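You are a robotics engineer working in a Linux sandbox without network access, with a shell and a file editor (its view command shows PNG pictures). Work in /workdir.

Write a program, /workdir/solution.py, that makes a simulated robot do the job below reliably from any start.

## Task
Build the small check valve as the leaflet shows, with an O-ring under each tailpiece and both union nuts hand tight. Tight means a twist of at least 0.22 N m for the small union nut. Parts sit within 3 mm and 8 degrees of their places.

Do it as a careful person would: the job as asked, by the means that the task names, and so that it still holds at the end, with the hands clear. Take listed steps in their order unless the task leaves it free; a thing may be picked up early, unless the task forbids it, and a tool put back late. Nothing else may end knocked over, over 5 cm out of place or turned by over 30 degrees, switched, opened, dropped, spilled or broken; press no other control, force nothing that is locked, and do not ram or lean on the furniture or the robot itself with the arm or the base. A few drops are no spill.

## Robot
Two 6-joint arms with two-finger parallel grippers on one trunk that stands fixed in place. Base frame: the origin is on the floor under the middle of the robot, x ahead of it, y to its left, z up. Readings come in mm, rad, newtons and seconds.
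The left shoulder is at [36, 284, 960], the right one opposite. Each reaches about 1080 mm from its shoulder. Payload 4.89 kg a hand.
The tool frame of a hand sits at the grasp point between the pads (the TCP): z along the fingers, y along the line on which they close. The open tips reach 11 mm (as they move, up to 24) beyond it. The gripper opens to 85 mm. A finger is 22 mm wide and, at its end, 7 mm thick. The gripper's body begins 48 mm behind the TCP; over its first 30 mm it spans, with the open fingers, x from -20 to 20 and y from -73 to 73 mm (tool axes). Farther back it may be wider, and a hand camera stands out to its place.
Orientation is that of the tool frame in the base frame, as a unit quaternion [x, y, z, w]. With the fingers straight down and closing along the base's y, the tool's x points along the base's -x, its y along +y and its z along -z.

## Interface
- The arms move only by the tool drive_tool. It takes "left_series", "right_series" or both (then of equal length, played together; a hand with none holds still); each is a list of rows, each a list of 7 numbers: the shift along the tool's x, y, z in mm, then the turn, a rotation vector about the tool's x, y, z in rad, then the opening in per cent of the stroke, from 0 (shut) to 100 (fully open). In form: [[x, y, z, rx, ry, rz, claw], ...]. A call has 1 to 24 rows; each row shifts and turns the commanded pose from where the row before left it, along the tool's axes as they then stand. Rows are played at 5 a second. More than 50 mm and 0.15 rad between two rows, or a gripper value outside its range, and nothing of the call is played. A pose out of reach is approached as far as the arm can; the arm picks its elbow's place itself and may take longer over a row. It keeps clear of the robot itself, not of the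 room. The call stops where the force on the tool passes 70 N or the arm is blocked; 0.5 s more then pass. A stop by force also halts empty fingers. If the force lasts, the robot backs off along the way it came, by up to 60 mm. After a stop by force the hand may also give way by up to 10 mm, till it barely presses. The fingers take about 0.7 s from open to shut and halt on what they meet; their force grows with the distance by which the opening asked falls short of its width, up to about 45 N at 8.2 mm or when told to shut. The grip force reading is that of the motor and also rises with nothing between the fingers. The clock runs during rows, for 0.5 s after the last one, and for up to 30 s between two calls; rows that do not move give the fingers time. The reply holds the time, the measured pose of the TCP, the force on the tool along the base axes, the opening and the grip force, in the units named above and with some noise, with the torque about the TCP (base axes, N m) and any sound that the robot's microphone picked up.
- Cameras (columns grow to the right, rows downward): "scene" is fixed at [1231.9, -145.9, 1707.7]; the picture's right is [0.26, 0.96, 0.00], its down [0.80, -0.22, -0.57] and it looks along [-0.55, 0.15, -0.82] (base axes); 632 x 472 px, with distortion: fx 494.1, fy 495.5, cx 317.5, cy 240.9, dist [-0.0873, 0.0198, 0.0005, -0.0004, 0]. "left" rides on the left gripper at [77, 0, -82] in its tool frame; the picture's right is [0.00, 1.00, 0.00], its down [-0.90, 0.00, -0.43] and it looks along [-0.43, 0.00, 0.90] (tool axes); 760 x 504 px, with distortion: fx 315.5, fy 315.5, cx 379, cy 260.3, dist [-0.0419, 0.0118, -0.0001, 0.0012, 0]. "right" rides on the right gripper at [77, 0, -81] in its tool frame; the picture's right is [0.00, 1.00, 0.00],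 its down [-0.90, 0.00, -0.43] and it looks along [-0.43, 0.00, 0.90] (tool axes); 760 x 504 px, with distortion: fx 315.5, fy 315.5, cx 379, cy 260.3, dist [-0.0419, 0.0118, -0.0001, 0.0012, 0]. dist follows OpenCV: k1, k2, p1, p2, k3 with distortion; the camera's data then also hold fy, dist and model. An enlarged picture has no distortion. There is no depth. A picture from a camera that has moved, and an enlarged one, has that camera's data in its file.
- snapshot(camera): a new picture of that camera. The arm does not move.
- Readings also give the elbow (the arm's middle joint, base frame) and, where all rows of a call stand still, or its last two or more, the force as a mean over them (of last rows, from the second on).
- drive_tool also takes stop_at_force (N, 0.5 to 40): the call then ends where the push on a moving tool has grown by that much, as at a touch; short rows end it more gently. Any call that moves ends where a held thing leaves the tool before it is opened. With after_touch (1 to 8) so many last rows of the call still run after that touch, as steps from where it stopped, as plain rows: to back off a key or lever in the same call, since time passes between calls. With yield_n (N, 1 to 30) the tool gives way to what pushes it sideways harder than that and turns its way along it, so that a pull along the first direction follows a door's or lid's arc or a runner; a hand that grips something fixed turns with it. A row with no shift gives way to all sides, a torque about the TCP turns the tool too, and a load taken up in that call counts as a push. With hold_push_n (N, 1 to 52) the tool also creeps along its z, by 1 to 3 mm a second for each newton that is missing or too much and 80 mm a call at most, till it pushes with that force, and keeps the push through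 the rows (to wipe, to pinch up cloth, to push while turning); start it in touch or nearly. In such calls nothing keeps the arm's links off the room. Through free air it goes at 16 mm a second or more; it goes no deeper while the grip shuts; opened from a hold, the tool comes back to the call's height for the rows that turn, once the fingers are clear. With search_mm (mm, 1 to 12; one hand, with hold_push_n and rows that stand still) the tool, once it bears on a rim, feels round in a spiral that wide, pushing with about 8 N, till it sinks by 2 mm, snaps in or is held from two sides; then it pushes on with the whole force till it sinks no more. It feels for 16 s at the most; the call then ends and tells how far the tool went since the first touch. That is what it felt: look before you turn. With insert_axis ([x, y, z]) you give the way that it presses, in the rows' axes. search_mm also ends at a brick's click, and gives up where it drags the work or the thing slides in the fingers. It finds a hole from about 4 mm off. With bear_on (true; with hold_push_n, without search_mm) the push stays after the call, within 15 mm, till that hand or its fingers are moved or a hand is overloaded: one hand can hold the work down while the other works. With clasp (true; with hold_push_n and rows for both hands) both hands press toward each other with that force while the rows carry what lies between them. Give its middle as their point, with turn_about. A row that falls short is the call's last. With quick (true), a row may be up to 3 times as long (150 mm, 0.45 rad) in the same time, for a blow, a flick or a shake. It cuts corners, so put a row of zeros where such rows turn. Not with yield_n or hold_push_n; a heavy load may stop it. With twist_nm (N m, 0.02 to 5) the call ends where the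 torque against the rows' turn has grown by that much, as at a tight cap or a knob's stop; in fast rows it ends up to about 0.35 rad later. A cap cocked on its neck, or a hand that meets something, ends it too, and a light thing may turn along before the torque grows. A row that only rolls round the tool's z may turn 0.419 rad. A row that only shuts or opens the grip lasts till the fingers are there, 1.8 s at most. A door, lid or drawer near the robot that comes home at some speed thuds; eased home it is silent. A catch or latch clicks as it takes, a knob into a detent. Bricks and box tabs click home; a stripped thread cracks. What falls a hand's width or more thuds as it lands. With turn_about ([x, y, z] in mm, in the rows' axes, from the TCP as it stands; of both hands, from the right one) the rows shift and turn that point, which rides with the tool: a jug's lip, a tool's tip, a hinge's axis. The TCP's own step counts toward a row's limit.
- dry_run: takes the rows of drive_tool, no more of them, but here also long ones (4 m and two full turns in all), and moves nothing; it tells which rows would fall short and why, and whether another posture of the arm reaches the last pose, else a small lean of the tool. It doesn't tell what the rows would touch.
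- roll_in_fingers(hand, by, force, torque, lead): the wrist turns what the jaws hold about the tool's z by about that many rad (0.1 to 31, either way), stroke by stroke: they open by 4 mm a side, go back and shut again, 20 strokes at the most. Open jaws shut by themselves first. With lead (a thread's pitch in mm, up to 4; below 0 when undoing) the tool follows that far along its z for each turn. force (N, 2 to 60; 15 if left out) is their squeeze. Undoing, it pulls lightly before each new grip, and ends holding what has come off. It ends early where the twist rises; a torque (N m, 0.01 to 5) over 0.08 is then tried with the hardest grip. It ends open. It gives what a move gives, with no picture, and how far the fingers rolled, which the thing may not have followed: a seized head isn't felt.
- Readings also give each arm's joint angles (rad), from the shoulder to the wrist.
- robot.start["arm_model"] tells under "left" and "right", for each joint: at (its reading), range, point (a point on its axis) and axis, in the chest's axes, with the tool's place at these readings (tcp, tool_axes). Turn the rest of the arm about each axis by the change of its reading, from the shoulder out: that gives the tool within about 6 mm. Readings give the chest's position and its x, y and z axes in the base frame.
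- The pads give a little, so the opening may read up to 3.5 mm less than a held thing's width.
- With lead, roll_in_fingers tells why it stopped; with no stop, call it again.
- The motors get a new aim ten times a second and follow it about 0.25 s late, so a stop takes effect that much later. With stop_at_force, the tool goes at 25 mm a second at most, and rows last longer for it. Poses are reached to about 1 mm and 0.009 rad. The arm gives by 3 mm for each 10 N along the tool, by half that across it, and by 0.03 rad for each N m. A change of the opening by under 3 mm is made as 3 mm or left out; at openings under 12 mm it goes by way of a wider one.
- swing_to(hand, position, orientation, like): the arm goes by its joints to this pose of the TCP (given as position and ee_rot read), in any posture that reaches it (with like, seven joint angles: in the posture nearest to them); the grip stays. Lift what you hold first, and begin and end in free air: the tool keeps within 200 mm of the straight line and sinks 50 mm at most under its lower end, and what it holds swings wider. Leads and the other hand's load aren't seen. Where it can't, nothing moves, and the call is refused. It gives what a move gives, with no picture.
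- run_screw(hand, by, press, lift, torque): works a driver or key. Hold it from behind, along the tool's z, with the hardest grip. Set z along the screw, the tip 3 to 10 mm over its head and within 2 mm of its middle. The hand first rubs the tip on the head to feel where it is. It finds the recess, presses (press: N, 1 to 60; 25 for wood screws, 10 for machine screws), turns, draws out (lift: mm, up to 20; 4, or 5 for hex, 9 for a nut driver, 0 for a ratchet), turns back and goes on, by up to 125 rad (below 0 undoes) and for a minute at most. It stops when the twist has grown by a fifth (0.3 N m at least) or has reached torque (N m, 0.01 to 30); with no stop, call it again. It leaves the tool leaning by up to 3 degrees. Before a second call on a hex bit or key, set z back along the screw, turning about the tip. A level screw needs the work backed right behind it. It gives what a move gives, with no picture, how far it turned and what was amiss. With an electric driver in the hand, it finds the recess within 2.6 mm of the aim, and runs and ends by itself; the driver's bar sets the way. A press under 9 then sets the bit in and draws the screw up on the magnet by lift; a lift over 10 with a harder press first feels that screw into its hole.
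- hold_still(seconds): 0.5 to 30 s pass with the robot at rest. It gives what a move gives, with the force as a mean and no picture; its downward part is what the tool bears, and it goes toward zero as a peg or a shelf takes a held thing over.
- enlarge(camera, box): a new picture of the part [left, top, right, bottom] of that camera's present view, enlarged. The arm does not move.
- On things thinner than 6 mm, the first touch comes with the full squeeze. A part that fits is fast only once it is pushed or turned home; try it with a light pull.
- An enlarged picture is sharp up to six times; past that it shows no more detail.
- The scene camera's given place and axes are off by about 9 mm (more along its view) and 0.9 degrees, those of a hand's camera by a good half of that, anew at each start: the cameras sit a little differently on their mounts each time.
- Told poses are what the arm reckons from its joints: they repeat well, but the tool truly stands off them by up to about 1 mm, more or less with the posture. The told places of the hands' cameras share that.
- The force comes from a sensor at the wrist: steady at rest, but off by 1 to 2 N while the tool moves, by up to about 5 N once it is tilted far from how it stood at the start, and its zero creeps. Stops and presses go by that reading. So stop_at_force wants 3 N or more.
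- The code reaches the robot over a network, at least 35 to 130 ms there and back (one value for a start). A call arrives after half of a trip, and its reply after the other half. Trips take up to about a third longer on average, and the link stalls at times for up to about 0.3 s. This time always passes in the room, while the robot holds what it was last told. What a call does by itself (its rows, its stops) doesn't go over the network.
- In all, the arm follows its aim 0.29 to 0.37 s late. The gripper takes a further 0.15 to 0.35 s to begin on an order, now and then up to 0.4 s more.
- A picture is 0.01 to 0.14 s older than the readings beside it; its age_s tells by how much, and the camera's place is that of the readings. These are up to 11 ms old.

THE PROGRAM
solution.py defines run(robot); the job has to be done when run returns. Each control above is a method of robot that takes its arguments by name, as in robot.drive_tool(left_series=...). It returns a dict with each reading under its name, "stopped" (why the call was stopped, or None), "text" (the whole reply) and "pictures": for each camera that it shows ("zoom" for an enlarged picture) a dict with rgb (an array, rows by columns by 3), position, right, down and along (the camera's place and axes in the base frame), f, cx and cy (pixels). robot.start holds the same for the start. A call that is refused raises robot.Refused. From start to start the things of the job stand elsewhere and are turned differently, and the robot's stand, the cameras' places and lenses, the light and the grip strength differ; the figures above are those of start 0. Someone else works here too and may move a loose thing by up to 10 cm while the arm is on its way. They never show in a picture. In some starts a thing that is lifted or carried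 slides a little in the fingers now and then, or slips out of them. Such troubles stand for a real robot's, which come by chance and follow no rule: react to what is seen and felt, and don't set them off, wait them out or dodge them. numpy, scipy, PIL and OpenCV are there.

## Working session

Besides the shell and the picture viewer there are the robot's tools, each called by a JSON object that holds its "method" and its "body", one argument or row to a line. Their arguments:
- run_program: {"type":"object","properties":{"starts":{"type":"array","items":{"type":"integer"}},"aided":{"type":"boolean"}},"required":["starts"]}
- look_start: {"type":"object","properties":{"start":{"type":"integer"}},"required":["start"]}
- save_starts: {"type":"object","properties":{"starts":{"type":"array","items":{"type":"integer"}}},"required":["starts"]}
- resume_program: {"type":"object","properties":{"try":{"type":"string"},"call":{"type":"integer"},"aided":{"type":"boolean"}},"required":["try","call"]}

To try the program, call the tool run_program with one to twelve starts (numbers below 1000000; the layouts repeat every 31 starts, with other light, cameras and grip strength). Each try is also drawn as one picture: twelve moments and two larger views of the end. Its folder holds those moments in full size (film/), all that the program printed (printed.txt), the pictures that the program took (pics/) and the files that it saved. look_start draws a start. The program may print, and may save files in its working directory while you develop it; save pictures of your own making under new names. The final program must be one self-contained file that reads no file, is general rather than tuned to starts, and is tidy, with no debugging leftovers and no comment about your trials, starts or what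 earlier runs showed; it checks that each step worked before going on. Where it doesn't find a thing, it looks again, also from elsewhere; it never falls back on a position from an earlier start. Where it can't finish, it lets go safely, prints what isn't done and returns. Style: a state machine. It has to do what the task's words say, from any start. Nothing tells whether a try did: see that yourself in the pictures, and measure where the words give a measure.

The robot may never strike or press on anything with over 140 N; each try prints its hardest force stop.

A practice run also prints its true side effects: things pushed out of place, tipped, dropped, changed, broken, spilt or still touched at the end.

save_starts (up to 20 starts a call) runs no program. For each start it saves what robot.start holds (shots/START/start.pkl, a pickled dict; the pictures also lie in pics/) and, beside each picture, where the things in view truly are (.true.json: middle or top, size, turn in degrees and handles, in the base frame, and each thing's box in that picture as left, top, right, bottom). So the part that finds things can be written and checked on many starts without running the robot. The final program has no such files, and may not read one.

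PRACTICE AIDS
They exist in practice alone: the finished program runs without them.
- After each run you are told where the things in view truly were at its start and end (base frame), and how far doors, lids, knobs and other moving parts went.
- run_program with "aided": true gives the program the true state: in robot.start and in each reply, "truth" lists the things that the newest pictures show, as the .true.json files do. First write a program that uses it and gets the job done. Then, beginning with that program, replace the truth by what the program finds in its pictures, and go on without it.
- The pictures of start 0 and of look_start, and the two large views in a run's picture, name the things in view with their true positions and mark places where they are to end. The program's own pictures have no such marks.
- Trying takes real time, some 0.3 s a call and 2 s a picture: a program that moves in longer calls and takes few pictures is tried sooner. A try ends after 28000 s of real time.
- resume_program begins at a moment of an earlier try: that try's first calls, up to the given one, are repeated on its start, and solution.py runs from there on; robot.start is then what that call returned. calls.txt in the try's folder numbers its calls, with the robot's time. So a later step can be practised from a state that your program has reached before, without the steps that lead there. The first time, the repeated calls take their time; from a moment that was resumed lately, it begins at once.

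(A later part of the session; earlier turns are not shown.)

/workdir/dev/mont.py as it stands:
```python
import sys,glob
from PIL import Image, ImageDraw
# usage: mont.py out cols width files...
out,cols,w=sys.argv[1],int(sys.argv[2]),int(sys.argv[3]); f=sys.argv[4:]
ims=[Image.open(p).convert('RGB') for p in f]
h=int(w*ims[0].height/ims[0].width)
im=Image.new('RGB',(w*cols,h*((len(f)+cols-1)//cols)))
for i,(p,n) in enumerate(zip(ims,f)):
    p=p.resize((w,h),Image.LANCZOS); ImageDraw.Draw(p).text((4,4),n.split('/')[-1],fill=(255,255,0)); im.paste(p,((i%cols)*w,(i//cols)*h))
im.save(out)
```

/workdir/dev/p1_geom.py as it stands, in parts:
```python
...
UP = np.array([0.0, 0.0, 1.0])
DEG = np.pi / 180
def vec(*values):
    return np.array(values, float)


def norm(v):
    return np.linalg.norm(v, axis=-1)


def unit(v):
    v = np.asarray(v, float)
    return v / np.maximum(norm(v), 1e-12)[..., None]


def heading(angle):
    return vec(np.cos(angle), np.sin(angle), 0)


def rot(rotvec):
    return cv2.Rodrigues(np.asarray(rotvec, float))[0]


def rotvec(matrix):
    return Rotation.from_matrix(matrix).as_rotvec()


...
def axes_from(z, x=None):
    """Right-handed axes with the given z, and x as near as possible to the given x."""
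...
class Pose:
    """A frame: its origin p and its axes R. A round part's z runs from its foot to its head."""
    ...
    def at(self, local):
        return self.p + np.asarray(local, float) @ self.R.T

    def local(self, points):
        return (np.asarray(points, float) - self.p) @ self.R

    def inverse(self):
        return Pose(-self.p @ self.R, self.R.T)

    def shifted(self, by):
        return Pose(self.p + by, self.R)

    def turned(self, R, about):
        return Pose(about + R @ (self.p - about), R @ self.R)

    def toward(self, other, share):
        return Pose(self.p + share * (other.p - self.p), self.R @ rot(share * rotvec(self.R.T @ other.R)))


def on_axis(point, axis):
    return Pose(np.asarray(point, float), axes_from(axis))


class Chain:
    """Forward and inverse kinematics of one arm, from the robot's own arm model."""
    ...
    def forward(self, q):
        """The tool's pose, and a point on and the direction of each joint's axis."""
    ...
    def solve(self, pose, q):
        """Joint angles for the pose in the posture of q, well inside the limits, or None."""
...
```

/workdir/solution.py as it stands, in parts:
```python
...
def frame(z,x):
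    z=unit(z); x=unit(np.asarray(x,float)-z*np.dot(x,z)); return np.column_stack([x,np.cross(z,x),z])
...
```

View /tmp/a.png

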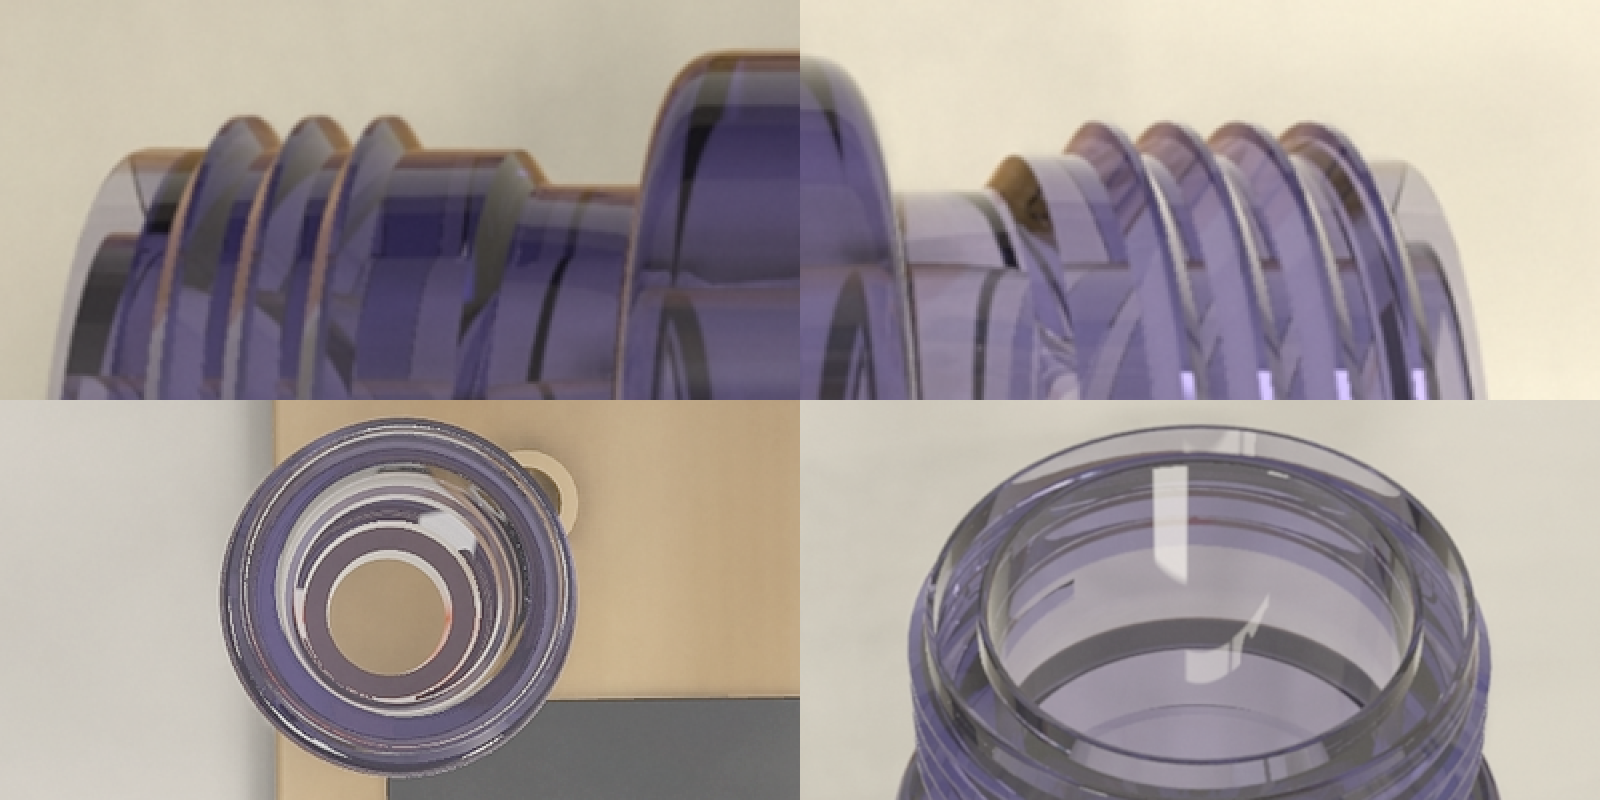

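```bash
cd /workdir && cat > dev/p2_vision.py <<'EOF'


# ---------------------------------------------------------------- shapes of the parts and the hand

class Shape:
    """A turned part. Each outline lists (radius, height[, fillet]) anticlockwise, from the part's foot."""

    def __init__(self, *outlines):
        polygons = [self._rounded(outline) for outline in outlines]
        sides = [np.roll(polygon, -1, 0) - polygon for polygon in polygons]
        normals = [unit(side[:, ::-1] * (1, -1)) for side in sides]
        self.corners, self.sides, self.after = (np.concatenate(each) for each in (polygons, sides, normals))
        self.before = np.concatenate([np.roll(normal, 1, 0) for normal in normals])
        self.radius, self.height = self.corners.max(0)
        self.middle = vec(0, 0, self.height / 2)
        self.size = np.hypot(2 * self.radius, self.height)
        solid = np.zeros((int(self.height * 10) + 20, int(self.radius * 10) + 10), np.uint8)
        cv2.fillPoly(solid, [np.round((polygon + (0, 1)) * 160).astype(np.int32) for polygon in polygons], 1, shift=4)
        self.solid = cv2.erode(solid, np.ones((5, 5))) > 0

    @staticmethod
    def _rounded(outline):
        points = []
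        for i, (r, z, *fillet) in enumerate(outline):
            corner = vec(r, z)
            back, on = (unit(vec(*outline[j % len(outline)][:2]) - corner) for j in (i - 1, i + 1))
            arc = np.linspace(0, np.pi / 2, 7)
            points += ([corner + 0.999 * fillet[0] * (back * (1 - np.sin(t)) + on * (1 - np.cos(t))) for t in arc]
                       if fillet else [corner])
        return np.array(points)

    def edges(self, eye, count=48):
        """Points and directions of the creases and outlines seen from the eye, in the part's frame."""
        turn = (np.arange(count) + 0.5) * 2 * np.pi / count
        outward = eye[0] * np.cos(turn) + eye[1] * np.sin(turn) - self.corners[:, :1]
        upward = eye[2] - self.corners[:, 1:]
        a, b = (n[:, :1] * outward + n[:, 1:] * upward for n in (self.before, self.after))
        sharp = ((self.before * self.after).sum(1) < 0.75)[:, None]
        i, j = np.nonzero(((a * b < 0) | (sharp & (a > 0) & (b > 0))) & (self.corners[:, :1] > 0.1))
        places, turns, ways = [self.corners[i]], [turn[j]], [np.c_[-np.sin(turn[j]), np.cos(turn[j]), 0 * j]]
        for k in np.nonzero((norm(self.sides) > 3.2) & (abs(self.after[:, 0]) > 0.9))[0]:
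            (r, z), side = self.corners[k], self.sides[k]
            cosine = (r - self.after[k, 1] / self.after[k, 0] * (eye[2] - z)) / max(norm(eye[:2]), 1e-6)
            if abs(cosine) < 1:
                n = int(norm(side) / 2)
                for g in np.arctan2(eye[1], eye[0]) + np.arccos(cosine) * vec(1, -1):
                    places.append(self.corners[k] + (np.arange(n)[:, None] + 0.5) / n * side)
                    turns.append(np.full(n, g))
                    ways.append(np.tile(unit(side[0] * heading(g) + side[1] * UP), (n, 1)))
        places, turns, ways = (np.concatenate(each) for each in (places, turns, ways))
        points = np.c_[places[:, 0] * np.cos(turns), places[:, 0] * np.sin(turns), places[:, 1]]
        sight = points[:, None] + unit(eye - points)[:, None] * np.arange(0.6, self.size, 0.8)[:, None]
        row = np.clip((sight[..., 2] * 10 + 10.5).astype(int), 0, len(self.solid) - 1)
        column = np.minimum((np.hypot(sight[..., 0], sight[..., 1]) * 10 + 0.5).astype(int), self.solid.shape[1] - 1)
        seen = ~self.solid[row, column].any(1)
        return points[seen], ways[seen]


def band(inner, outer, low, high, fillet=None):
    extra = (fillet,) if fillet else ()
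    return [(r, z, *extra) for r, z in ((inner, low), (outer, low), (outer, high), (inner, high))]


BODY = Shape([(10, 0), (19.9, 0), (19.9, 3), (21, 4.5), (21, 12.5), (19.9, 14), (19.9, 17), (18.3, 18), (18.3, 22),
              (24, 22, 2), (24, 82, 2), (18.3, 82), (18.3, 86), (19.9, 87), (19.9, 90), (21, 91.5), (21, 99.5),
              (19.9, 101), (19.9, 104), (15.6, 104), (15.6, 22), (10, 22)])
CAGE = Shape(band(10.5, 13.9, 0, 5), band(7, 13.9, 23.5, 26.5), band(12.1, 13.9, 45, 50))
BALL = Shape([(0, 0), (11.5, 0, 11.5), (11.5, 23, 11.5), (0, 23)])
SEAL = Shape(band(9.4, 14, 0, 5, 1.2))
CARRIER = Shape(band(10.5, 15.25, 0, 26.8))
O_RING = Shape(band(16.48, 19.06, 0, 2.58, 1.29))
TAILPIECE = Shape([(10.5, 0), (20, 0), (20, 5), (16.8, 5), (16.8, 27), (13.5, 27), (13.5, 7), (10.5, 7)])
NUT = Shape([(21, 0), (25, 0), (25, 24, 3), (17.6, 24), (17.6, 19), (21, 19)])

CAMERA_AXES = axes_from(vec(-0.43, 0, 0.903), vec(0, 1, 0))
CAMERA_MOUNT = Pose(vec(76.6, 0, -82), CAMERA_AXES)
STROKE = 85.0


def fingertip(width):
    """How far the fingertips reach beyond the TCP at this opening."""
    return np.sqrt(57.1 ** 2 - (width / 2 - 4.9) ** 2) - 32.5


def finger_boxes(width):
    """Lowest and highest corners of boxes round the pads, their backs and their links, in the tool frame."""
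    y, z = width / 2, fingertip(width)
    one = np.array([[(-11, y, z - 38), (11, y + 7.5, z)],
                    [(-8, y + 7, z - 40), (8, y + 13.5, z - 6)],
                    [(-19, y, z - 70), (19, y + 35, z - 38)]])
    other = one.copy()
    other[:, :, 1] = -one[:, ::-1, 1]
    return np.concatenate([one, other])


# ---------------------------------------------------------------- pictures

class View:
    """A hand camera's picture, with the pose and the opening of that hand."""

    def __init__(self, picture, tool, mount, width):
        self.rgb, self.tool, self.width = picture["rgb"], tool, width
        self.camera = tool * mount
        self.focal = vec(picture["f"], picture.get("fy", picture["f"]))
        self.centre = vec(picture["cx"], picture["cy"])
        self.dist = np.array(picture.get("dist", np.zeros(5)), float)
        self.image = cv2.GaussianBlur(self.rgb.astype(np.float32), (0, 0), 0.9)
        self.image *= 170 / np.percentile(self.image[::8, ::8], 90)
        self.extent = vec(*self.rgb.shape[1::-1])
        self._orientation = {}

    def project(self, points, camera=None):
        q = (camera or self.camera).local(points)
        x, y = q[..., 0] / q[..., 2], q[..., 1] / q[..., 2]
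        k1, k2, p1, p2, k3 = self.dist
        r = x * x + y * y
        gain = 1 + r * (k1 + r * (k2 + r * k3))
        bent = [x * gain + 2 * p1 * x * y + p2 * (r + 2 * x * x), y * gain + p1 * (r + 2 * y * y) + 2 * p2 * x * y]
        return np.stack(bent, -1) * self.focal + self.centre

    def scale(self, point):
        """Pixels per mm at that point."""
        return self.focal[0] / self.camera.local(point)[2]

    def shows(self, points):
        """Which points lie in the picture and not behind a finger."""
        pixels = self.project(points)
        inside = np.all((pixels > 2) & (pixels < self.extent - 3), -1) & (self.camera.local(points)[..., 2] > 20)
        eye, ends = self.tool.local(self.camera.p), self.tool.local(points)
        for box in finger_boxes(self.width) + vec(-0.4, 0.4)[:, None]:
            shares = np.sort((box - eye) / (ends - eye + 1e-9)[..., None, :], -2)
            enter, leave = shares[..., 0, :].max(-1), shares[..., 1, :].min(-1)
            inside &= (enter > leave) | (enter > 1)
        return inside

    def colours(self, pixels):
        flat = pixels.reshape(-1, pixels.shape[-2], 2).astype(np.float32)
        found = cv2.remap(self.image, flat[..., 0], flat[..., 1], cv2.INTER_CUBIC, borderMode=cv2.BORDER_REPLICATE)
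        return found.reshape(pixels.shape[:-1] + (3,))

    def outline(self, shape, pose, count=48):
        """The part's edges in this picture: points in the part's frame, their pixels and their normals."""
        points, ways = shape.edges(pose.local(self.camera.p), count)
        shown = self.shows(pose.at(points))
        points, ways = points[shown], ways[shown]
        pixels = self.project(pose.at(points))
        along = unit(self.project(pose.at(points + 0.05 * ways)) - pixels)
        return points, pixels, along[:, ::-1] * (-1, 1)

    def nearest_edges(self, pixels, normals, reach):
        """Offset and strength of the best edge along each normal."""
        steps = np.arange(-np.ceil(reach) - 1, np.ceil(reach) + 1.01, 0.5)
        line = pixels[:, None] + steps[:, None] * normals[:, None]
        along = (normals[:, ::-1] * (-1, 1))[:, None]
        profile = sum(self.colours(line + k * along) for k in (-3, -1.5, 0, 1.5, 3)) / 5
        slope = 2 * norm(np.gradient(profile, axis=1))
        peak = (slope[:, 1:-1] >= slope[:, :-2]) & (slope[:, 1:-1] >= slope[:, 2:])
        merit = peak * np.sqrt(slope[:, 1:-1]) * np.exp(-(steps[1:-1] / reach) ** 2)
        best = 1 + merit.argmax(1)
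        a, b, c = (slope[np.arange(len(pixels)), best + k] for k in (-1, 0, 1))
        return steps[best] + 0.25 * np.clip((a - c) / np.minimum(a - 2 * b + c, -1e-6), -1, 1), b * peak.any(1)

    def orientation(self, shrink):
        """The edge directions of the shrunk picture as doubled angles, weighted by how clear the edge is."""
        if shrink not in self._orientation:
            small = cv2.resize(self.image, None, fx=1 / shrink, fy=1 / shrink, interpolation=cv2.INTER_AREA)
            gx, gy = (cv2.Sobel(small, -1, *order) / 8 for order in ((1, 0), (0, 1)))
            doubled = np.dstack([(gx * gx - gy * gy).sum(2), 2 * (gx * gy).sum(2)])
            self._orientation[shrink] = cv2.GaussianBlur(doubled / (norm(doubled)[..., None] + 12), (0, 0), 0.7)
        return self._orientation[shrink]


def slide(shape, view, pose, radius, grain=0.5):
    """Moves the pose across the line of sight to where the picture's edges agree best. Gives (merit, pose)."""
    middle = pose.at(shape.middle)
    points, pixels, normals = view.outline(shape, pose, 36)
    if len(points) < 20:
        return 0.0, pose
    shrink = max(1, round(view.scale(middle) * grain))
    reach = int(radius * view.scale(middle) / shrink) + 1
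    field_ = view.orientation(shrink)
    cells = np.round((pixels + 0.5) / shrink - 0.5).astype(int)
    low, high = cells.min(0), cells.max(0)
    stencil = np.zeros((*(high - low + 1)[::-1], 2), np.float32)
    doubled = np.c_[normals[:, 0] ** 2 - normals[:, 1] ** 2, 2 * normals[:, 0] * normals[:, 1]]
    np.add.at(stencil, tuple((cells - low).T[::-1]), doubled / len(points))
    window = cv2.warpAffine(field_, np.float32([[1, 0, reach - low[0]], [0, 1, reach - low[1]]]),
                            tuple(int(n) for n in high - low + 1 + 2 * reach), flags=cv2.INTER_NEAREST)
    _, merit, _, spot = cv2.minMaxLoc(cv2.matchTemplate(window, stencil, cv2.TM_CCORR))
    return merit, pose.shifted(view.camera.R[:, :2] @ (vec(*spot) - reach) * shrink / view.scale(middle))


def nudged(pose, shape, x):
    """The pose shifted by x[:3] and tipped about the part's middle, so far that 20 mm away it moves by x[3:]."""
    return pose.turned(rot(pose.R[:, :2] @ x[3:] / 20), pose.at(shape.middle)).shifted(x[:3])


def fit(shape, views, pose, reaches=(2, 1.2, 0.7, 0.4, 0.3), firmness=(0.03, 0.03)):
    """Draws the part's edges onto those of the pictures. Gives (share of edges found, pose)."""
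    share = 0.0
    for reach in reaches:
        slopes, misses, weights = [], [], []
        for view in views:
            points, pixels, normals = view.outline(shape, pose)
            if len(points) < 10:
                continue
            scale = view.scale(pose.at(shape.middle))
            offsets, strengths = view.nearest_edges(pixels, normals, max(2, reach * scale))
            moved = [view.project(nudged(pose, shape, 0.01 * x).at(points)) for x in np.eye(5)]
            slopes.append(((np.array(moved) - pixels) * normals).sum(2).T * 100 / scale)
            misses.append(offsets / scale)
            weights.append(np.clip((strengths - 1) / 4, 0, 1))
        if not slopes:
            return 0.0, pose
        slopes, misses, weights = (np.concatenate(each) for each in (slopes, misses, weights))
        x, spread = np.zeros(5), reach
        for _ in range(8):
            trust = weights / (1 + ((misses - slopes @ x) / spread) ** 2)
            stiffness = slopes.T @ (trust[:, None] * slopes) + np.diag(np.repeat(firmness, (3, 2)))
            x, spread = np.linalg.solve(stiffness, slopes.T @ (trust * misses)), max(0.25 * reach, 0.6 * spread)
        pose = nudged(pose, shape, x)
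        share = np.mean(np.minimum(2 * weights, 1) * (abs(misses - slopes @ x) < 0.25))
    return share, pose
EOF
cat > dev/p3_arm.py <<'EOF'


# ---------------------------------------------------------------- one arm

class Blocked(Exception):
    """A move through free air did not go through."""


class Arm:
    """Motion, grip and camera of one hand. Both arms share one dict of readings."""

    def __init__(self, robot, side, readings, model):
        self.robot, self.side, self.readings = robot, side, readings
        self.chain = Chain(model, Pose(vec(*readings["chest position"]), np.array(readings["chest axes"]).T))
        self.mount = CAMERA_MOUNT
        self.opening = min(self.width, STROKE)

    def _read(self, name):
        return np.array(self.readings[f"{self.side}_{name}"], float)

    @property
    def pose(self):
        return Pose(self._read("position"), Rotation.from_quat(self._read("ee_rot")).as_matrix())

    @property
    def q(self):
        return self._read("joint angles")[Chain.JOINTS]

    @property
    def width(self):
        return float(self._read("width"))

    @property
    def squeeze(self):
        return float(self._read("grasp_force"))

    @property
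    def force(self):
        return self._read("force")

    @property
    def moment(self):
        return self._read("moment")

    def play(self, steps, **options):
        """Plays (shift, turn) steps in the tool's axes. Gives why the robot stopped, or None."""
        rows = [[*map(float, step), float(np.clip(100 * self.opening / STROKE, 0, 100))] for step in steps]
        for first in range(0, len(rows), 24):
            reply = self.robot.drive_tool(**{f"{self.side}_series": rows[first:first + 24]}, **options)
            self.readings.update(reply)
            if reply["stopped"]:
                return reply["stopped"]
        return None

    def follow(self, poses, speed=150.0, spin=0.6, **options):
        """Goes through the poses at the given mm/s and rad/s."""
        steps, last = [], self.pose
        for pose in poses:
            count = int(max(norm(pose.p - last.p) / speed, norm(rotvec(last.R.T @ pose.R)) / spin) * 5) + 1
            for a, b in itertools.pairwise(last.toward(pose, k / count) for k in range(count + 1)):
                steps.append(np.r_[a.local(b.p), rotvec(a.R.T @ b.R)])
            last = pose
        return self.play(steps, **options)

    def move(self, *poses, speed=150.0, exact=False):
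        """A move through free air; an exact one is corrected till the reading agrees."""
        stopped = self.follow(poses, speed)
        for _ in range(3 if exact else 0):
            error = self.pose.inverse() * poses[-1]
            if stopped or (norm(error.p) < 0.2 and norm(rotvec(error.R)) < 0.005):
                break
            stopped = self.follow(poses[-1:], speed)
        if stopped or norm(self.pose.p - poses[-1].p) > 8:
            raise Blocked(f"the {self.side} arm was stopped: {stopped}")

    def swing(self, q):
        """Goes to these joint angles along a straight line in joint space."""
        start = self.q
        count = int(abs(q - start).max() / 0.1) + 1
        poses = [self.chain.forward(start + (q - start) * k / count)[0] for k in range(1, count + 1)]
        self.move(*poses, speed=240)

    def rest(self, rows=2):
        self.play(np.zeros((rows, 6)))

    def grip(self, opening):
        self.opening = float(np.clip(opening, 0, STROKE))
        self.rest(1)

    def look(self, point=None, radius=None):
        """A picture of all that the camera sees, or an enlarged one of the surroundings of a point."""
        if point is None:
            picture = self.robot.snapshot(camera=self.side)["pictures"][self.side]
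            self.lens = picture
        else:
            whole = View(self.lens, self.pose, self.mount, self.width)
            half = vec(whole.extent[0] / whole.extent[1], 1) * np.clip(1.1 * radius * whole.scale(point), 42, 245)
            low = np.clip(whole.project(point) - half, 0, whole.extent - 2 * half)
            picture = self.robot.enlarge(camera=self.side, box=[*map(float, low), *map(float, low + 2 * half)])
            picture = picture["pictures"]["zoom"]
        axes = Rotation.from_matrix(np.column_stack([picture[k] for k in ("right", "down", "along")])).as_matrix()
        return View(picture, Pose(self.pose.p, axes @ CAMERA_AXES.T), self.mount, self.width)

    def aiming(self, point, sight, distance, top):
        """The tool's pose with the camera looking along sight at the point, the picture's top toward top."""
        camera = Pose(point - distance * unit(sight), axes_from(sight, np.cross(sight, top)))
        return camera * self.mount.inverse()


def tool_down(point, yaw=0.0):
    """The tool pointing down; at yaw 0 the camera is on the robot's side and the fingers close along y."""
    return Pose(np.asarray(point, float), axes_from(-UP, -heading(yaw)))
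EOF
cat > dev/xlib.py <<'EOF'

import pickle, time, os
from PIL import Image
np.set_printoptions(precision=2, suppress=True, linewidth=170)
MODEL=None
def truth(r,name): return [t for t in r['truth'] if t['name']==name]
def say(a,tag=''):
    print(tag,a.side,'t',a.readings['t'],'p',a.pose.p,'F',a.force,'M',a.moment,'w',a.width,'g',a.squeeze)
def overlay(view,*pairs):
    im=(255*(view.rgb/255.)**.75).astype('uint8')
    for shape,pose in pairs:
        for u in view.outline(shape,pose,60)[1]: cv2.circle(im,tuple(int(x) for x in np.round(u*16)),16,(0,255,0),-1,cv2.LINE_AA,4)
    return im
_n=[0]
def dump(name,view,*pairs):
    _n[0]+=1; Image.fromarray(overlay(view,*pairs)).save('v%03d_%s.jpg'%(_n[0],name),quality=90)
    pickle.dump(dict(rgb=view.rgb,tool=(view.tool.p,view.tool.R),camera=(view.camera.p,view.camera.R),width=view.width,focal=view.focal,centre=view.centre,dist=view.dist,poses=[(p.p,p.R) for s,p in pairs]),open('v%03d_%s.pkl'%(_n[0],name),'wb'))
def undump(path):
    d=pickle.load(open(path,'rb')); tool=Pose(*d['tool'])
    v=View(dict(rgb=d['rgb'],f=d['focal'][0],fy=d['focal'][1],cx=d['centre'][0],cy=d['centre'][1],dist=d['dist']),tool,tool.inverse()*Pose(*d['camera']),d['width'])
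    return v,[Pose(*p) for p in d['poses']]
def tile(ims,cols,w,path='/tmp/a.png'):
    h=int(w*ims[0].shape[0]/ims[0].shape[1]); out=np.zeros((h*((len(ims)+cols-1)//cols),w*cols,3),'uint8')
    for i,m in enumerate(ims): out[i//cols*h:(i//cols+1)*h,i%cols*w:(i%cols+1)*w]=cv2.resize(m,(w,h),interpolation=cv2.INTER_AREA)
    Image.fromarray(out).save(path)
def tilt(p): return np.degrees(p.z[:2])
def calibrate(arm,rings):
    mid=np.mean([r.p for r in rings],0); seen=[]
    poses=[tool_down(mid+UP*135-25*heading(y),y) for y in (0,1.4,-1.4)]+[arm.aiming(mid,s,d,vec(-1,0,0)) for s,d in(((-.15,0,-1),240),((.75,0,-.65),260))]
    for pose in poses:
        q=arm.chain.reach(pose)
        if q is None: print('skip'); continue
        arm.swing(q); arm.rest(1); v=arm.look(mid,72)
        for i,r in enumerate(rings):
            m,p=slide(O_RING,v,r,14); s,p=fit(O_RING,[v],p,firmness=(.01,1e3))
            if s>.6: seen.append((v,i,p))
            else: print('ring lost',m,s)
    def res(x):
        mount=CAMERA_MOUNT*Pose(x[:3],rot(x[3:6]/200)); out=[x[:6]*.03]
        for v,i,p in seen:
            a=v.camera.local(p.p); b=(v.tool*mount).local(x[6+3*i:9+3*i]); d=b-a; u=unit(a)
            out.append(d-.5*u*(d@u))
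        return np.concatenate(out)
    s=least_squares(res,np.r_[np.zeros(6),rings[0].p,rings[1].p]); x=s.x
    print(arm.side,'calib',x[:3],np.degrees(x[3:6]/200),x[6:],'rms',np.sqrt(np.mean(s.fun[6:]**2)),len(seen))
    arm.mount=CAMERA_MOUNT*Pose(x[:3],rot(x[3:6]/200))
    return [on_axis(x[6:9],UP),on_axis(x[9:12],UP)]
def setup(robot,state=None):
    rd=dict(robot.start); S=pickle.load(open(state,'rb')) if state else dict(model=rd['arm_model'],lens={h:rd['pictures'][h] for h in('left','right')},truth0=rd.get('truth'))
    arms=[Arm(robot,h,rd,S['model'][h]) for h in('left','right')]
    for a in arms:
        a.lens=S['lens'][a.side]
        if a.side in S: a.mount=Pose(*S[a.side][0]); a.opening=S[a.side][1]
    return arms[0],arms[1],S
def save(S,*arms,name='state.pkl'):
    for a in arms: S[a.side]=((a.mount.p,a.mount.R),a.opening)
    pickle.dump(S,open(name,'wb'))
def goto(arm,pose):
    q=arm.chain.reach(pose); assert q is not None,('unreachable',pose.p,pose.z); arm.swing(q)
def tr(S,name): return [vec(*t['centre']) for t in S['truth0'] if t['name']==name]
EOF
cat > dev/e5.py <<'EOF'
def run(robot):
    L,R,S=setup(robot)
    rings=[on_axis(c-UP*1.3,UP) for c in tr(S,'thin o-ring')]
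    goto(L,tool_down(vec(400,300,1130)))
    S['rings']=[r.p for r in calibrate(R,rings)]
    # touch the board
    for w in (85,60,40,20):
        spot=rings[0].p+vec(-5,-42,0); R.grip(w)
        if w==85: R.move(tool_down(spot+UP*100,1.57))
        R.move(tool_down(vec(*spot[:2],770+fingertip(w)+4),1.57),exact=True)
        print(R.follow([R.pose.shifted(-UP*8)],speed=4,stop_at_force=4)); say(R,'touch %d %.2f'%(w,fingertip(w)))
        R.move(R.pose.shifted(UP*15))
    R.move(R.pose.shifted(UP*120)); R.grip(85)
    goto(R,tool_down(vec(450,-330,1050)))
    calibrate(L,rings)
    c=tr(S,'clear valve body')[0]; body=on_axis(c-vec(0,52,0),vec(0,1,0))
    goto(L,L.aiming(c,-UP,250,vec(-1,0,0))); v=L.look(c,45)
    m,body=slide(BODY,v,body,6); s,body=fit(BODY,[v],body); print(m,s,body.at(BODY.middle),body.z); dump('body',v,(BODY,body))
    al=10*DEG; z=-UP*np.cos(al)+body.z*np.sin(al)*(-1)
    g=Pose(body.at((0,0,52))-z*10,axes_from(z,-body.z))
    goto(L,g.shifted(UP*120)); L.grip(70); L.move(g.shifted(-z*50),g,exact=True); L.grip(0); say(L,'body')
    held=L.pose.inverse()*body
    L.move(g.shifted(UP*170)); say(L,'lifted')
    for az in (-50,):
        ap=held.R.T@UP  # tool z in body axes
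        Rb=axes_from(UP,heading(az*DEG))@axes_from(UP,vec(ap[0],ap[1],0)).T
        st=Pose(vec(520,20,900),Rb)*held.inverse(); goto(L,st); L.move(st,exact=True); print(L.q)
    say(L,'station')
    body=L.pose*held; mouth=body.at((0,0,104))
    v=L.look(body.at(BODY.middle),60); dump('holder',v,(BODY,body))
    goto(R,R.aiming(mouth,-UP,170,vec(-.7,-.7,0))); R.rest(1)
    v=R.look(mouth,24); s,b2=fit(BODY,[v],body); print(s,b2.at((0,0,104)),tilt(b2),mouth); dump('mouth',v,(BODY,b2))
    goto(R,tool_down(mouth+UP*60,.8)); R.rest(1)
    v2=R.look(mouth-UP*10,32); s,b3=fit(BODY,[v2],b2); print(s,b3.at((0,0,104)),tilt(b3)); dump('mouth',v2,(BODY,b3))
    S['held']=(held.p,held.R); S['body']=(b2.p,b2.R); save(S,L,R)
EOF
cat > dev/mk.sh <<'EOF'
#!/bin/bash
cd /workdir; cat dev/p1_geom.py dev/p2_vision.py dev/p3_arm.py dev/xlib.py "$@" > solution.py; python3 -c "exec(open('solution.py').read())"
EOF
chmod +x dev/mk.sh; dev/mk.sh dev/e5.py
```

```text
(no output)
```

{"method": "run_program", "body": {
  "starts": [0],
  "aided": true
}}

```text
start 0: the program ran to its end; ended at 130 s after 84 calls; force stops 0; side effects: cv body is still touched; picture: runs/008_start0/film.png
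truly, at the start (base frame, mm): clear valve body middle [707.0, 201.0, 785.0], turned 179.0 degrees; grey ball cage middle [867.0, 45.0, 795.0], turned 73.0 degrees; orange check ball middle [568.0, 25.0, 781.0], turned -104.0 degrees; thick seat seal middle [795.0, -60.0, 781.0], turned 0.0 degrees; small tailpiece middle [591.0, -102.0, 783.0], turned -156.0 degrees; small tailpiece middle [499.0, -114.0, 781.0], turned 12.0 degrees; white seat carrier middle [561.0, 102.0, 778.0], turned 173.0 degrees; thin o-ring middle [465.0, 35.0, 780.0], turned 0.0 degrees; small union nut middle [856.0, -48.0, 782.0], turned -6.0 degrees; thin o-ring middle [465.0, -50.0, 780.0], turned 0.0 degrees; small union nut middle [967.0, -110.0, 779.0], turned 156.0 degrees; clear check valve middle [550.0, 224.0, 791.0], turned 66.0 degrees; inlet union nut middle [495.0, 248.0, 791.0], turned -114.0 degrees; inlet tailpiece middle [478.0, 256.0, 791.0], turned 66.0 degrees; outlet union nut middle [606.0, 199.0, 791.0], turned 66.0 degrees; outlet tailpiece middle [623.0, 191.0, 791.0], turned -114.0 degrees
truly, at the end (base frame, mm): clear valve body middle [521.0, 19.0, 954.0], turned -10.0 degrees; grey ball cage middle [867.0, 45.0, 795.0], turned 73.0 degrees; orange check ball middle [568.0, 25.0, 781.0], turned -104.0 degrees; thick seat seal middle [795.0, -60.0, 781.0], turned 0.0 degrees; small tailpiece middle [591.0, -102.0, 783.0], turned -156.0 degrees; small tailpiece middle [499.0, -114.0, 781.0], turned 12.0 degrees; white seat carrier middle [561.0, 102.0, 778.0], turned 173.0 degrees; thin o-ring middle [466.0, 35.0, 780.0], turned 0.0 degrees; small union nut middle [856.0, -48.0, 782.0], turned -6.0 degrees; thin o-ring middle [465.0, -50.0, 780.0],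 turned 0.0 degrees; small union nut middle [967.0, -110.0, 779.0], turned 156.0 degrees; outlet union nut middle [606.0, 199.0, 791.0], turned 66.0 degrees; outlet tailpiece middle [623.0, 191.0, 791.0], turned -114.0 degrees; clear check valve middle [550.0, 224.0, 791.0], turned 66.0 degrees; plywood valve board middle [700.0, -10.0, 769.0], turned 0.0 degrees; inlet union nut middle [495.0, 248.0, 791.0], turned -114.0 degrees
truly, parts that move: desk sign back leaf turns from -20 (shut) to 0 (open) degrees: 0 at the start, 0 to 0 on the way, 0 at the end
right calib [-0.91  6.17  6.95] [-0.   -0.04 -0.79] [465.02  33.73 779.01 465.81 -50.33 779.3 ] rms 0.11761012810113526 10
stopped in row 10 (right hand): the force on the tool changed by as much as was asked; the commanded pose now lies on the row's line, as far along as the tool got
touch 85 10.47 right t 38.8 p [460.2  -6.9 780.4] F [-0.1 -0.2  0.7] M [ 0.01 -0.01  0.  ] w 85.3 g 0.1
stopped in row 11 (right hand): the force on the tool changed by as much as was asked; the commanded pose now lies on the row's line, as far along as the tool got
touch 60 18.79 right t 44.8 p [459.6  -7.1 788.4] F [-0.5  0.   1.2] M [-0.03 -0.07 -0.02] w 60.5 g 0.3
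stopped in row 10 (right hand): the force on the tool changed by as much as was asked; the commanded pose now lies on the row's line, as far along as the tool got
touch 40 22.57 right t 53.3 p [460.5  -7.5 792. ] F [0.  0.4 1. ] M [-0.06 -0.02 -0.02] w 40.5 g 0.0
stopped in row 11 (right hand): the force on the tool changed by as much as was asked; the commanded pose now lies on the row's line, as far along as the tool got
touch 20 24.37 right t 61.7 p [460.5  -7.6 793.6] F [0.2 0.4 1.4] M [-0.06  0.02 -0.02] w 20.4 g 0.0
ring lost 0.777101993560791 0.5560895
ring lost 0.7420403361320496 0.5213012
ring lost 0.7315016388893127 0.5251427
ring lost 0.7798294425010681 0.57907194
ring lost 0.7115771770477295 0.50737077
ring lost 0.727483332157135 0.5001564
ring lost 0.7345724105834961 0.510625
ring lost 0.7246453166007996 0.5604911
left calib [ 0. -0. -0.] [ 0. -0.  0.] [454.65  36.78 791.04 454.77 -47.26 790.57] rms 2.7090386874247744e-14 2
0.4332282841205597 0.63115585 [709.94 199.51 785.46] [-0.01  1.    0.03]
body left t 111.3 p [710.4 201.3 795.3] F [0.1 0.2 1.2] M [0.01 0.03 0.01] w 49.0 g 44.2
lifted left t 113.2 p [709.9 200.6 965.5] F [ 0.3  0.  -0.6] M [ 0.01  0.05 -0.01] w 49.0 g 44.4
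[ 0.24  0.65  2.34  4.3   0.96 -0.15]
station left t 122.3 p [512.8  27.5 954.3] F [-1.   2.2  1.1] M [ 0.12  0.19 -0.04] w 49.0 g 44.3
0.58046293 [ 519.57   20.27 1003.81] [-0.85  0.69] [ 519.55   20.14 1004.16]
0.51452905 [ 519.94   20.4  1003.18] [-2.01  0.48]
```

```bash
cd /workdir; ls runs/008_start0 runs/008_start0/pics | tr '\n' ' '; python3 dev/mont.py /tmp/a.png 3 640 runs/008_start0/v*.jpg $(ls runs/008_start0/pics/*zoom.png | sed -n '1p;6p')
```

```text
runs/008_start0: calls.txt film film.png pics printed.txt solution.py state.pkl v001_body.jpg v001_body.pkl v002_holder.jpg v002_holder.pkl v003_mouth.jpg v003_mouth.pkl v004_mouth.jpg v004_mouth.pkl  runs/008_start0/pics: 000_left.json 000_left.png 000_right.json 000_right.png 000_scene.json 000_scene.png 005_zoom.json 005_zoom.png 008_zoom.json 008_zoom.png 013_zoom.json 013_zoom.png 017_zoom.json 017_zoom.png 021_zoom.json 021_zoom.png 060_zoom.json 060_zoom.png 064_zoom.json 064_zoom.png 069_zoom.json 069_zoom.png 073_zoom.json 073_zoom.png 077_zoom.json 077_zoom.png 079_zoom.json 079_zoom.png 096_zoom.json 096_zoom.png 100_zoom.json 100_zoom.png 103_zoom.json 103_zoom.png 
```

View /tmp/a.png

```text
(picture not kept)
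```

```bash
cd /workdir && python3 - <<'EOF'
s=open('dev/p2_vision.py').read()
s=s.replace('''    def __init__(self, *outlines):
''','''    def __init__(self, *outlines, dark=False):
        self.dark = dark
''')
s=s.replace('''        """Points and directions of the creases and outlines seen from the eye, in the part's frame."""''','''        """Points, directions and outward normals of the creases and outlines that the eye sees (part's frame)."""''')
s=s.replace('''        places, turns, ways = [self.corners[i]], [turn[j]], [np.c_[-np.sin(turn[j]), np.cos(turn[j]), 0 * j]]
''','''        places, turns, ways = [self.corners[i]], [turn[j]], [np.c_[-np.sin(turn[j]), np.cos(turn[j]), 0 * j]]
        outs = [self.before[i] + self.after[i]]
''')
s=s.replace('''                    turns.append(np.full(n, g))
''','''                    turns.append(np.full(n, g))
                    outs.append(np.tile(self.after[k], (n, 1)))
''')
s=s.replace('''        places, turns, ways = (np.concatenate(each) for each in (places, turns, ways))
        points = np.c_[places[:, 0] * np.cos(turns), places[:, 0] * np.sin(turns), places[:, 1]]
''','''        places, turns, ways, outs = (np.concatenate(each) for each in (places, turns, ways, outs))
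        points, outs = (np.c_[v[:, 0] * np.cos(turns), v[:, 0] * np.sin(turns), v[:, 1]] for v in (places, outs))
''')
s=s.replace("return points[seen], ways[seen]","return points[seen], ways[seen], outs[seen]")
s=s.replace('''        points, ways = shape.edges(pose.local(self.camera.p), count)
        shown = self.shows(pose.at(points))
        points, ways = points[shown], ways[shown]
        pixels = self.project(pose.at(points))
        along = unit(self.project(pose.at(points + 0.05 * ways)) - pixels)
        return points, pixels, along[:, ::-1] * (-1, 1)
''','''        edges = shape.edges(pose.local(self.camera.p), count)
        shown = self.shows(pose.at(edges[0]))
        points, ways, outs = (each[shown] for each in edges)
        pixels = self.project(pose.at(points))
        along, outward = (self.project(pose.at(points + 0.05 * each)) - pixels for each in (ways, outs))
        normals = unit(along)[:, ::-1] * (-1, 1)
        return points, pixels, normals * np.where((normals * outward).sum(1) < 0, -1, 1)[:, None]
''')
s=s.replace('''    def nearest_edges(self, pixels, normals, reach):
        """Offset and strength of the best edge along each normal."""''','''    def nearest_edges(self, pixels, normals, reach, dark):
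        """Offset and strength of the best edge along each normal; a dark part's edges brighten outward."""''')
s=s.replace('''        slope = 2 * norm(np.gradient(profile, axis=1))
''','''        change = 2 * np.gradient(profile, axis=1)
        slope = np.maximum(0.58 * change.sum(2), 0) if dark else norm(change)
''')
s=s.replace("max(2, reach * scale))","max(2, reach * scale), shape.dark)")
s=s.replace("SEAL = Shape(band(9.4, 14, 0, 5, 1.2))","SEAL = Shape(band(9.4, 14, 0, 5, 1.2), dark=True)").replace("2.58, 1.29))","2.58, 1.29), dark=True)")
s=s.replace("(width / 2 - 4.9) ** 2) - 32.5","(width / 2 - 5.5) ** 2) - 33.0")
s+='''

def locate(shape, view, pose, radius, depths=(0,), **options):
    """Looks for the part within radius of the pose, also that much nearer or farther, and fits it."""
    sight = unit(pose.at(shape.middle) - view.camera.p)
    starts = sorted((slide(shape, view, pose.shifted(depth * sight), radius) for depth in depths), key=first)
    return max((fit(shape, [view], start, **options) for _, start in starts[-2:]), key=first)
'''
open('dev/p2_vision.py','w').write(s)
s=open('dev/p1_geom.py').read()
s=s.replace('''def norm(v):''','''def first(items):
    return items[0]


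def norm(v):''')
open('dev/p1_geom.py','w').write(s)
s=open('dev/xlib.py').read()
s=s.replace("m,p=slide(O_RING,v,r,14); s,p=fit(O_RING,[v],p,firmness=(.01,1e3))","s,p=locate(O_RING,v,r,14,(-14,-7,0,7,14),firmness=(.003,1e3))").replace("'ring lost',m,s","'ring lost',s")
s+='''
def loadview(path,mount=CAMERA_MOUNT,width=85):
    import json
    d=json.load(open(path.replace('.png','.json'))); d['rgb']=np.array(Image.open(path).convert('RGB'))
    C=Pose(vec(*d['position']),Rotation.from_matrix(np.column_stack([d[k] for k in('right','down','along')])).as_matrix())
    return View(d,C*CAMERA_MOUNT.inverse(),mount,width)
'''
open('dev/xlib.py','w').write(s)
open('dev/lib.py','w').write("for _f in ('p1_geom','p2_vision','p3_arm','xlib'): exec(open('/workdir/dev/%s.py'%_f).read())\n")
EOF
cat > /tmp/t.py <<'EOF'
exec(open('/workdir/dev/lib.py').read())
D='/workdir/runs/008_start0/'
for n in (5,8,60,64,69,73,77):
    v=loadview(D+'pics/%03d_zoom.png'%n)
    for c in ((465,35,779),(465,-50,779)):
        t=time.time(); s,p=locate(O_RING,v,on_axis(c,UP),14,(-14,-7,0,7,14),firmness=(.003,1e3)); print(n,'%.2f'%s,p.p,'%.2f'%(time.time()-t),end=' | ')
    print()
v,(p,)=undump(D+'v003_mouth.pkl')
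# single circles
g=v.orientation(1); out=[]
ph=np.arange(180)*np.pi/90; sc=v.scale(p.at((0,0,104))); print(sc)
for r in np.arange(55,215,1.):
    n=int(r)+2; st=np.zeros((2*n+1,2*n+1,2),np.float32); c=np.round(n+r*np.c_[np.cos(ph),np.sin(ph)]).astype(int); np.add.at(st,(c[:,1],c[:,0]),np.c_[np.cos(2*ph),np.sin(2*ph)]/180)
    w=g[252-n-15:252+n+16,355-n-25:355+n+26]; _,m,_,l=cv2.minMaxLoc(cv2.matchTemplate(w,st,cv2.TM_CCORR)); out.append((r,m,l[0]+330,l[1]+237))
print(' '.join('%.1f:%.2f(%d,%d)'%(r/sc,m,x,y) for i,(r,m,x,y) in enumerate(out[1:-1],1) if m>=out[i-1][1] and m>=out[i+1][1]))
Image.fromarray(cv2.resize((255*(v.rgb[30:474,120:590]/255.)**.7).astype('uint8'),None,fx=2,fy=2,interpolation=cv2.INTER_CUBIC)).save('/tmp/a.png')
EOF
python3 /tmp/t.py
```

```text
5 1.00 [455.81  34.91 782.72] 0.17 | 5 1.00 [455.52 -49.15 782.6 ] 0.06 | 
8 1.00 [462.13  24.71 782.75] 0.09 | 8 1.00 [461.79 -59.51 783.23] 0.04 | 
60 1.00 [459.7   36.43 793.71] 0.08 | 60 1.00 [459.71 -47.47 792.77] 0.04 | 
64 1.00 [462.42  30.7  794.48] 0.08 | 64 1.00 [462.2  -53.02 793.68] 0.04 | 
69 1.00 [464.95  39.89 793.16] 0.06 | 69 1.00 [464.78 -44.09 793.19] 0.08 | 
73 1.00 [469.1   36.01 794.34] 0.08 | 73 1.00 [468.55 -47.85 793.2 ] 0.04 | 
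77 0.83 [454.53  36.78 790.69] 0.08 | 77 0.88 [454.68 -47.25 790.2 ] 0.04 | 
9.498148157894583
6.6:0.79(368,253) 7.1:0.97(362,253) 8.2:0.51(372,237) 8.7:0.56(344,253) 9.1:0.57(376,238) 9.7:0.97(362,253) 10.2:0.94(360,253) 10.6:0.84(364,250) 11.5:0.80(347,243) 12.1:0.90(350,250) 12.4:0.93(347,253) 12.8:0.79(359,250) 13.2:0.80(361,246) 13.4:0.91(347,253) 14.0:0.81(351,258) 14.3:0.83(337,254) 14.6:0.83(346,254) 15.6:0.94(336,253) 16.5:0.66(362,237) 17.3:0.67(367,255) 17.7:0.83(342,253) 18.0:0.72(360,252) 18.5:0.79(344,253) 19.2:0.93(337,253) 19.6:0.88(337,253) 20.1:0.86(331,246) 20.5:0.84(351,251) 20.8:0.84(348,249) 21.4:0.94(342,253)
```

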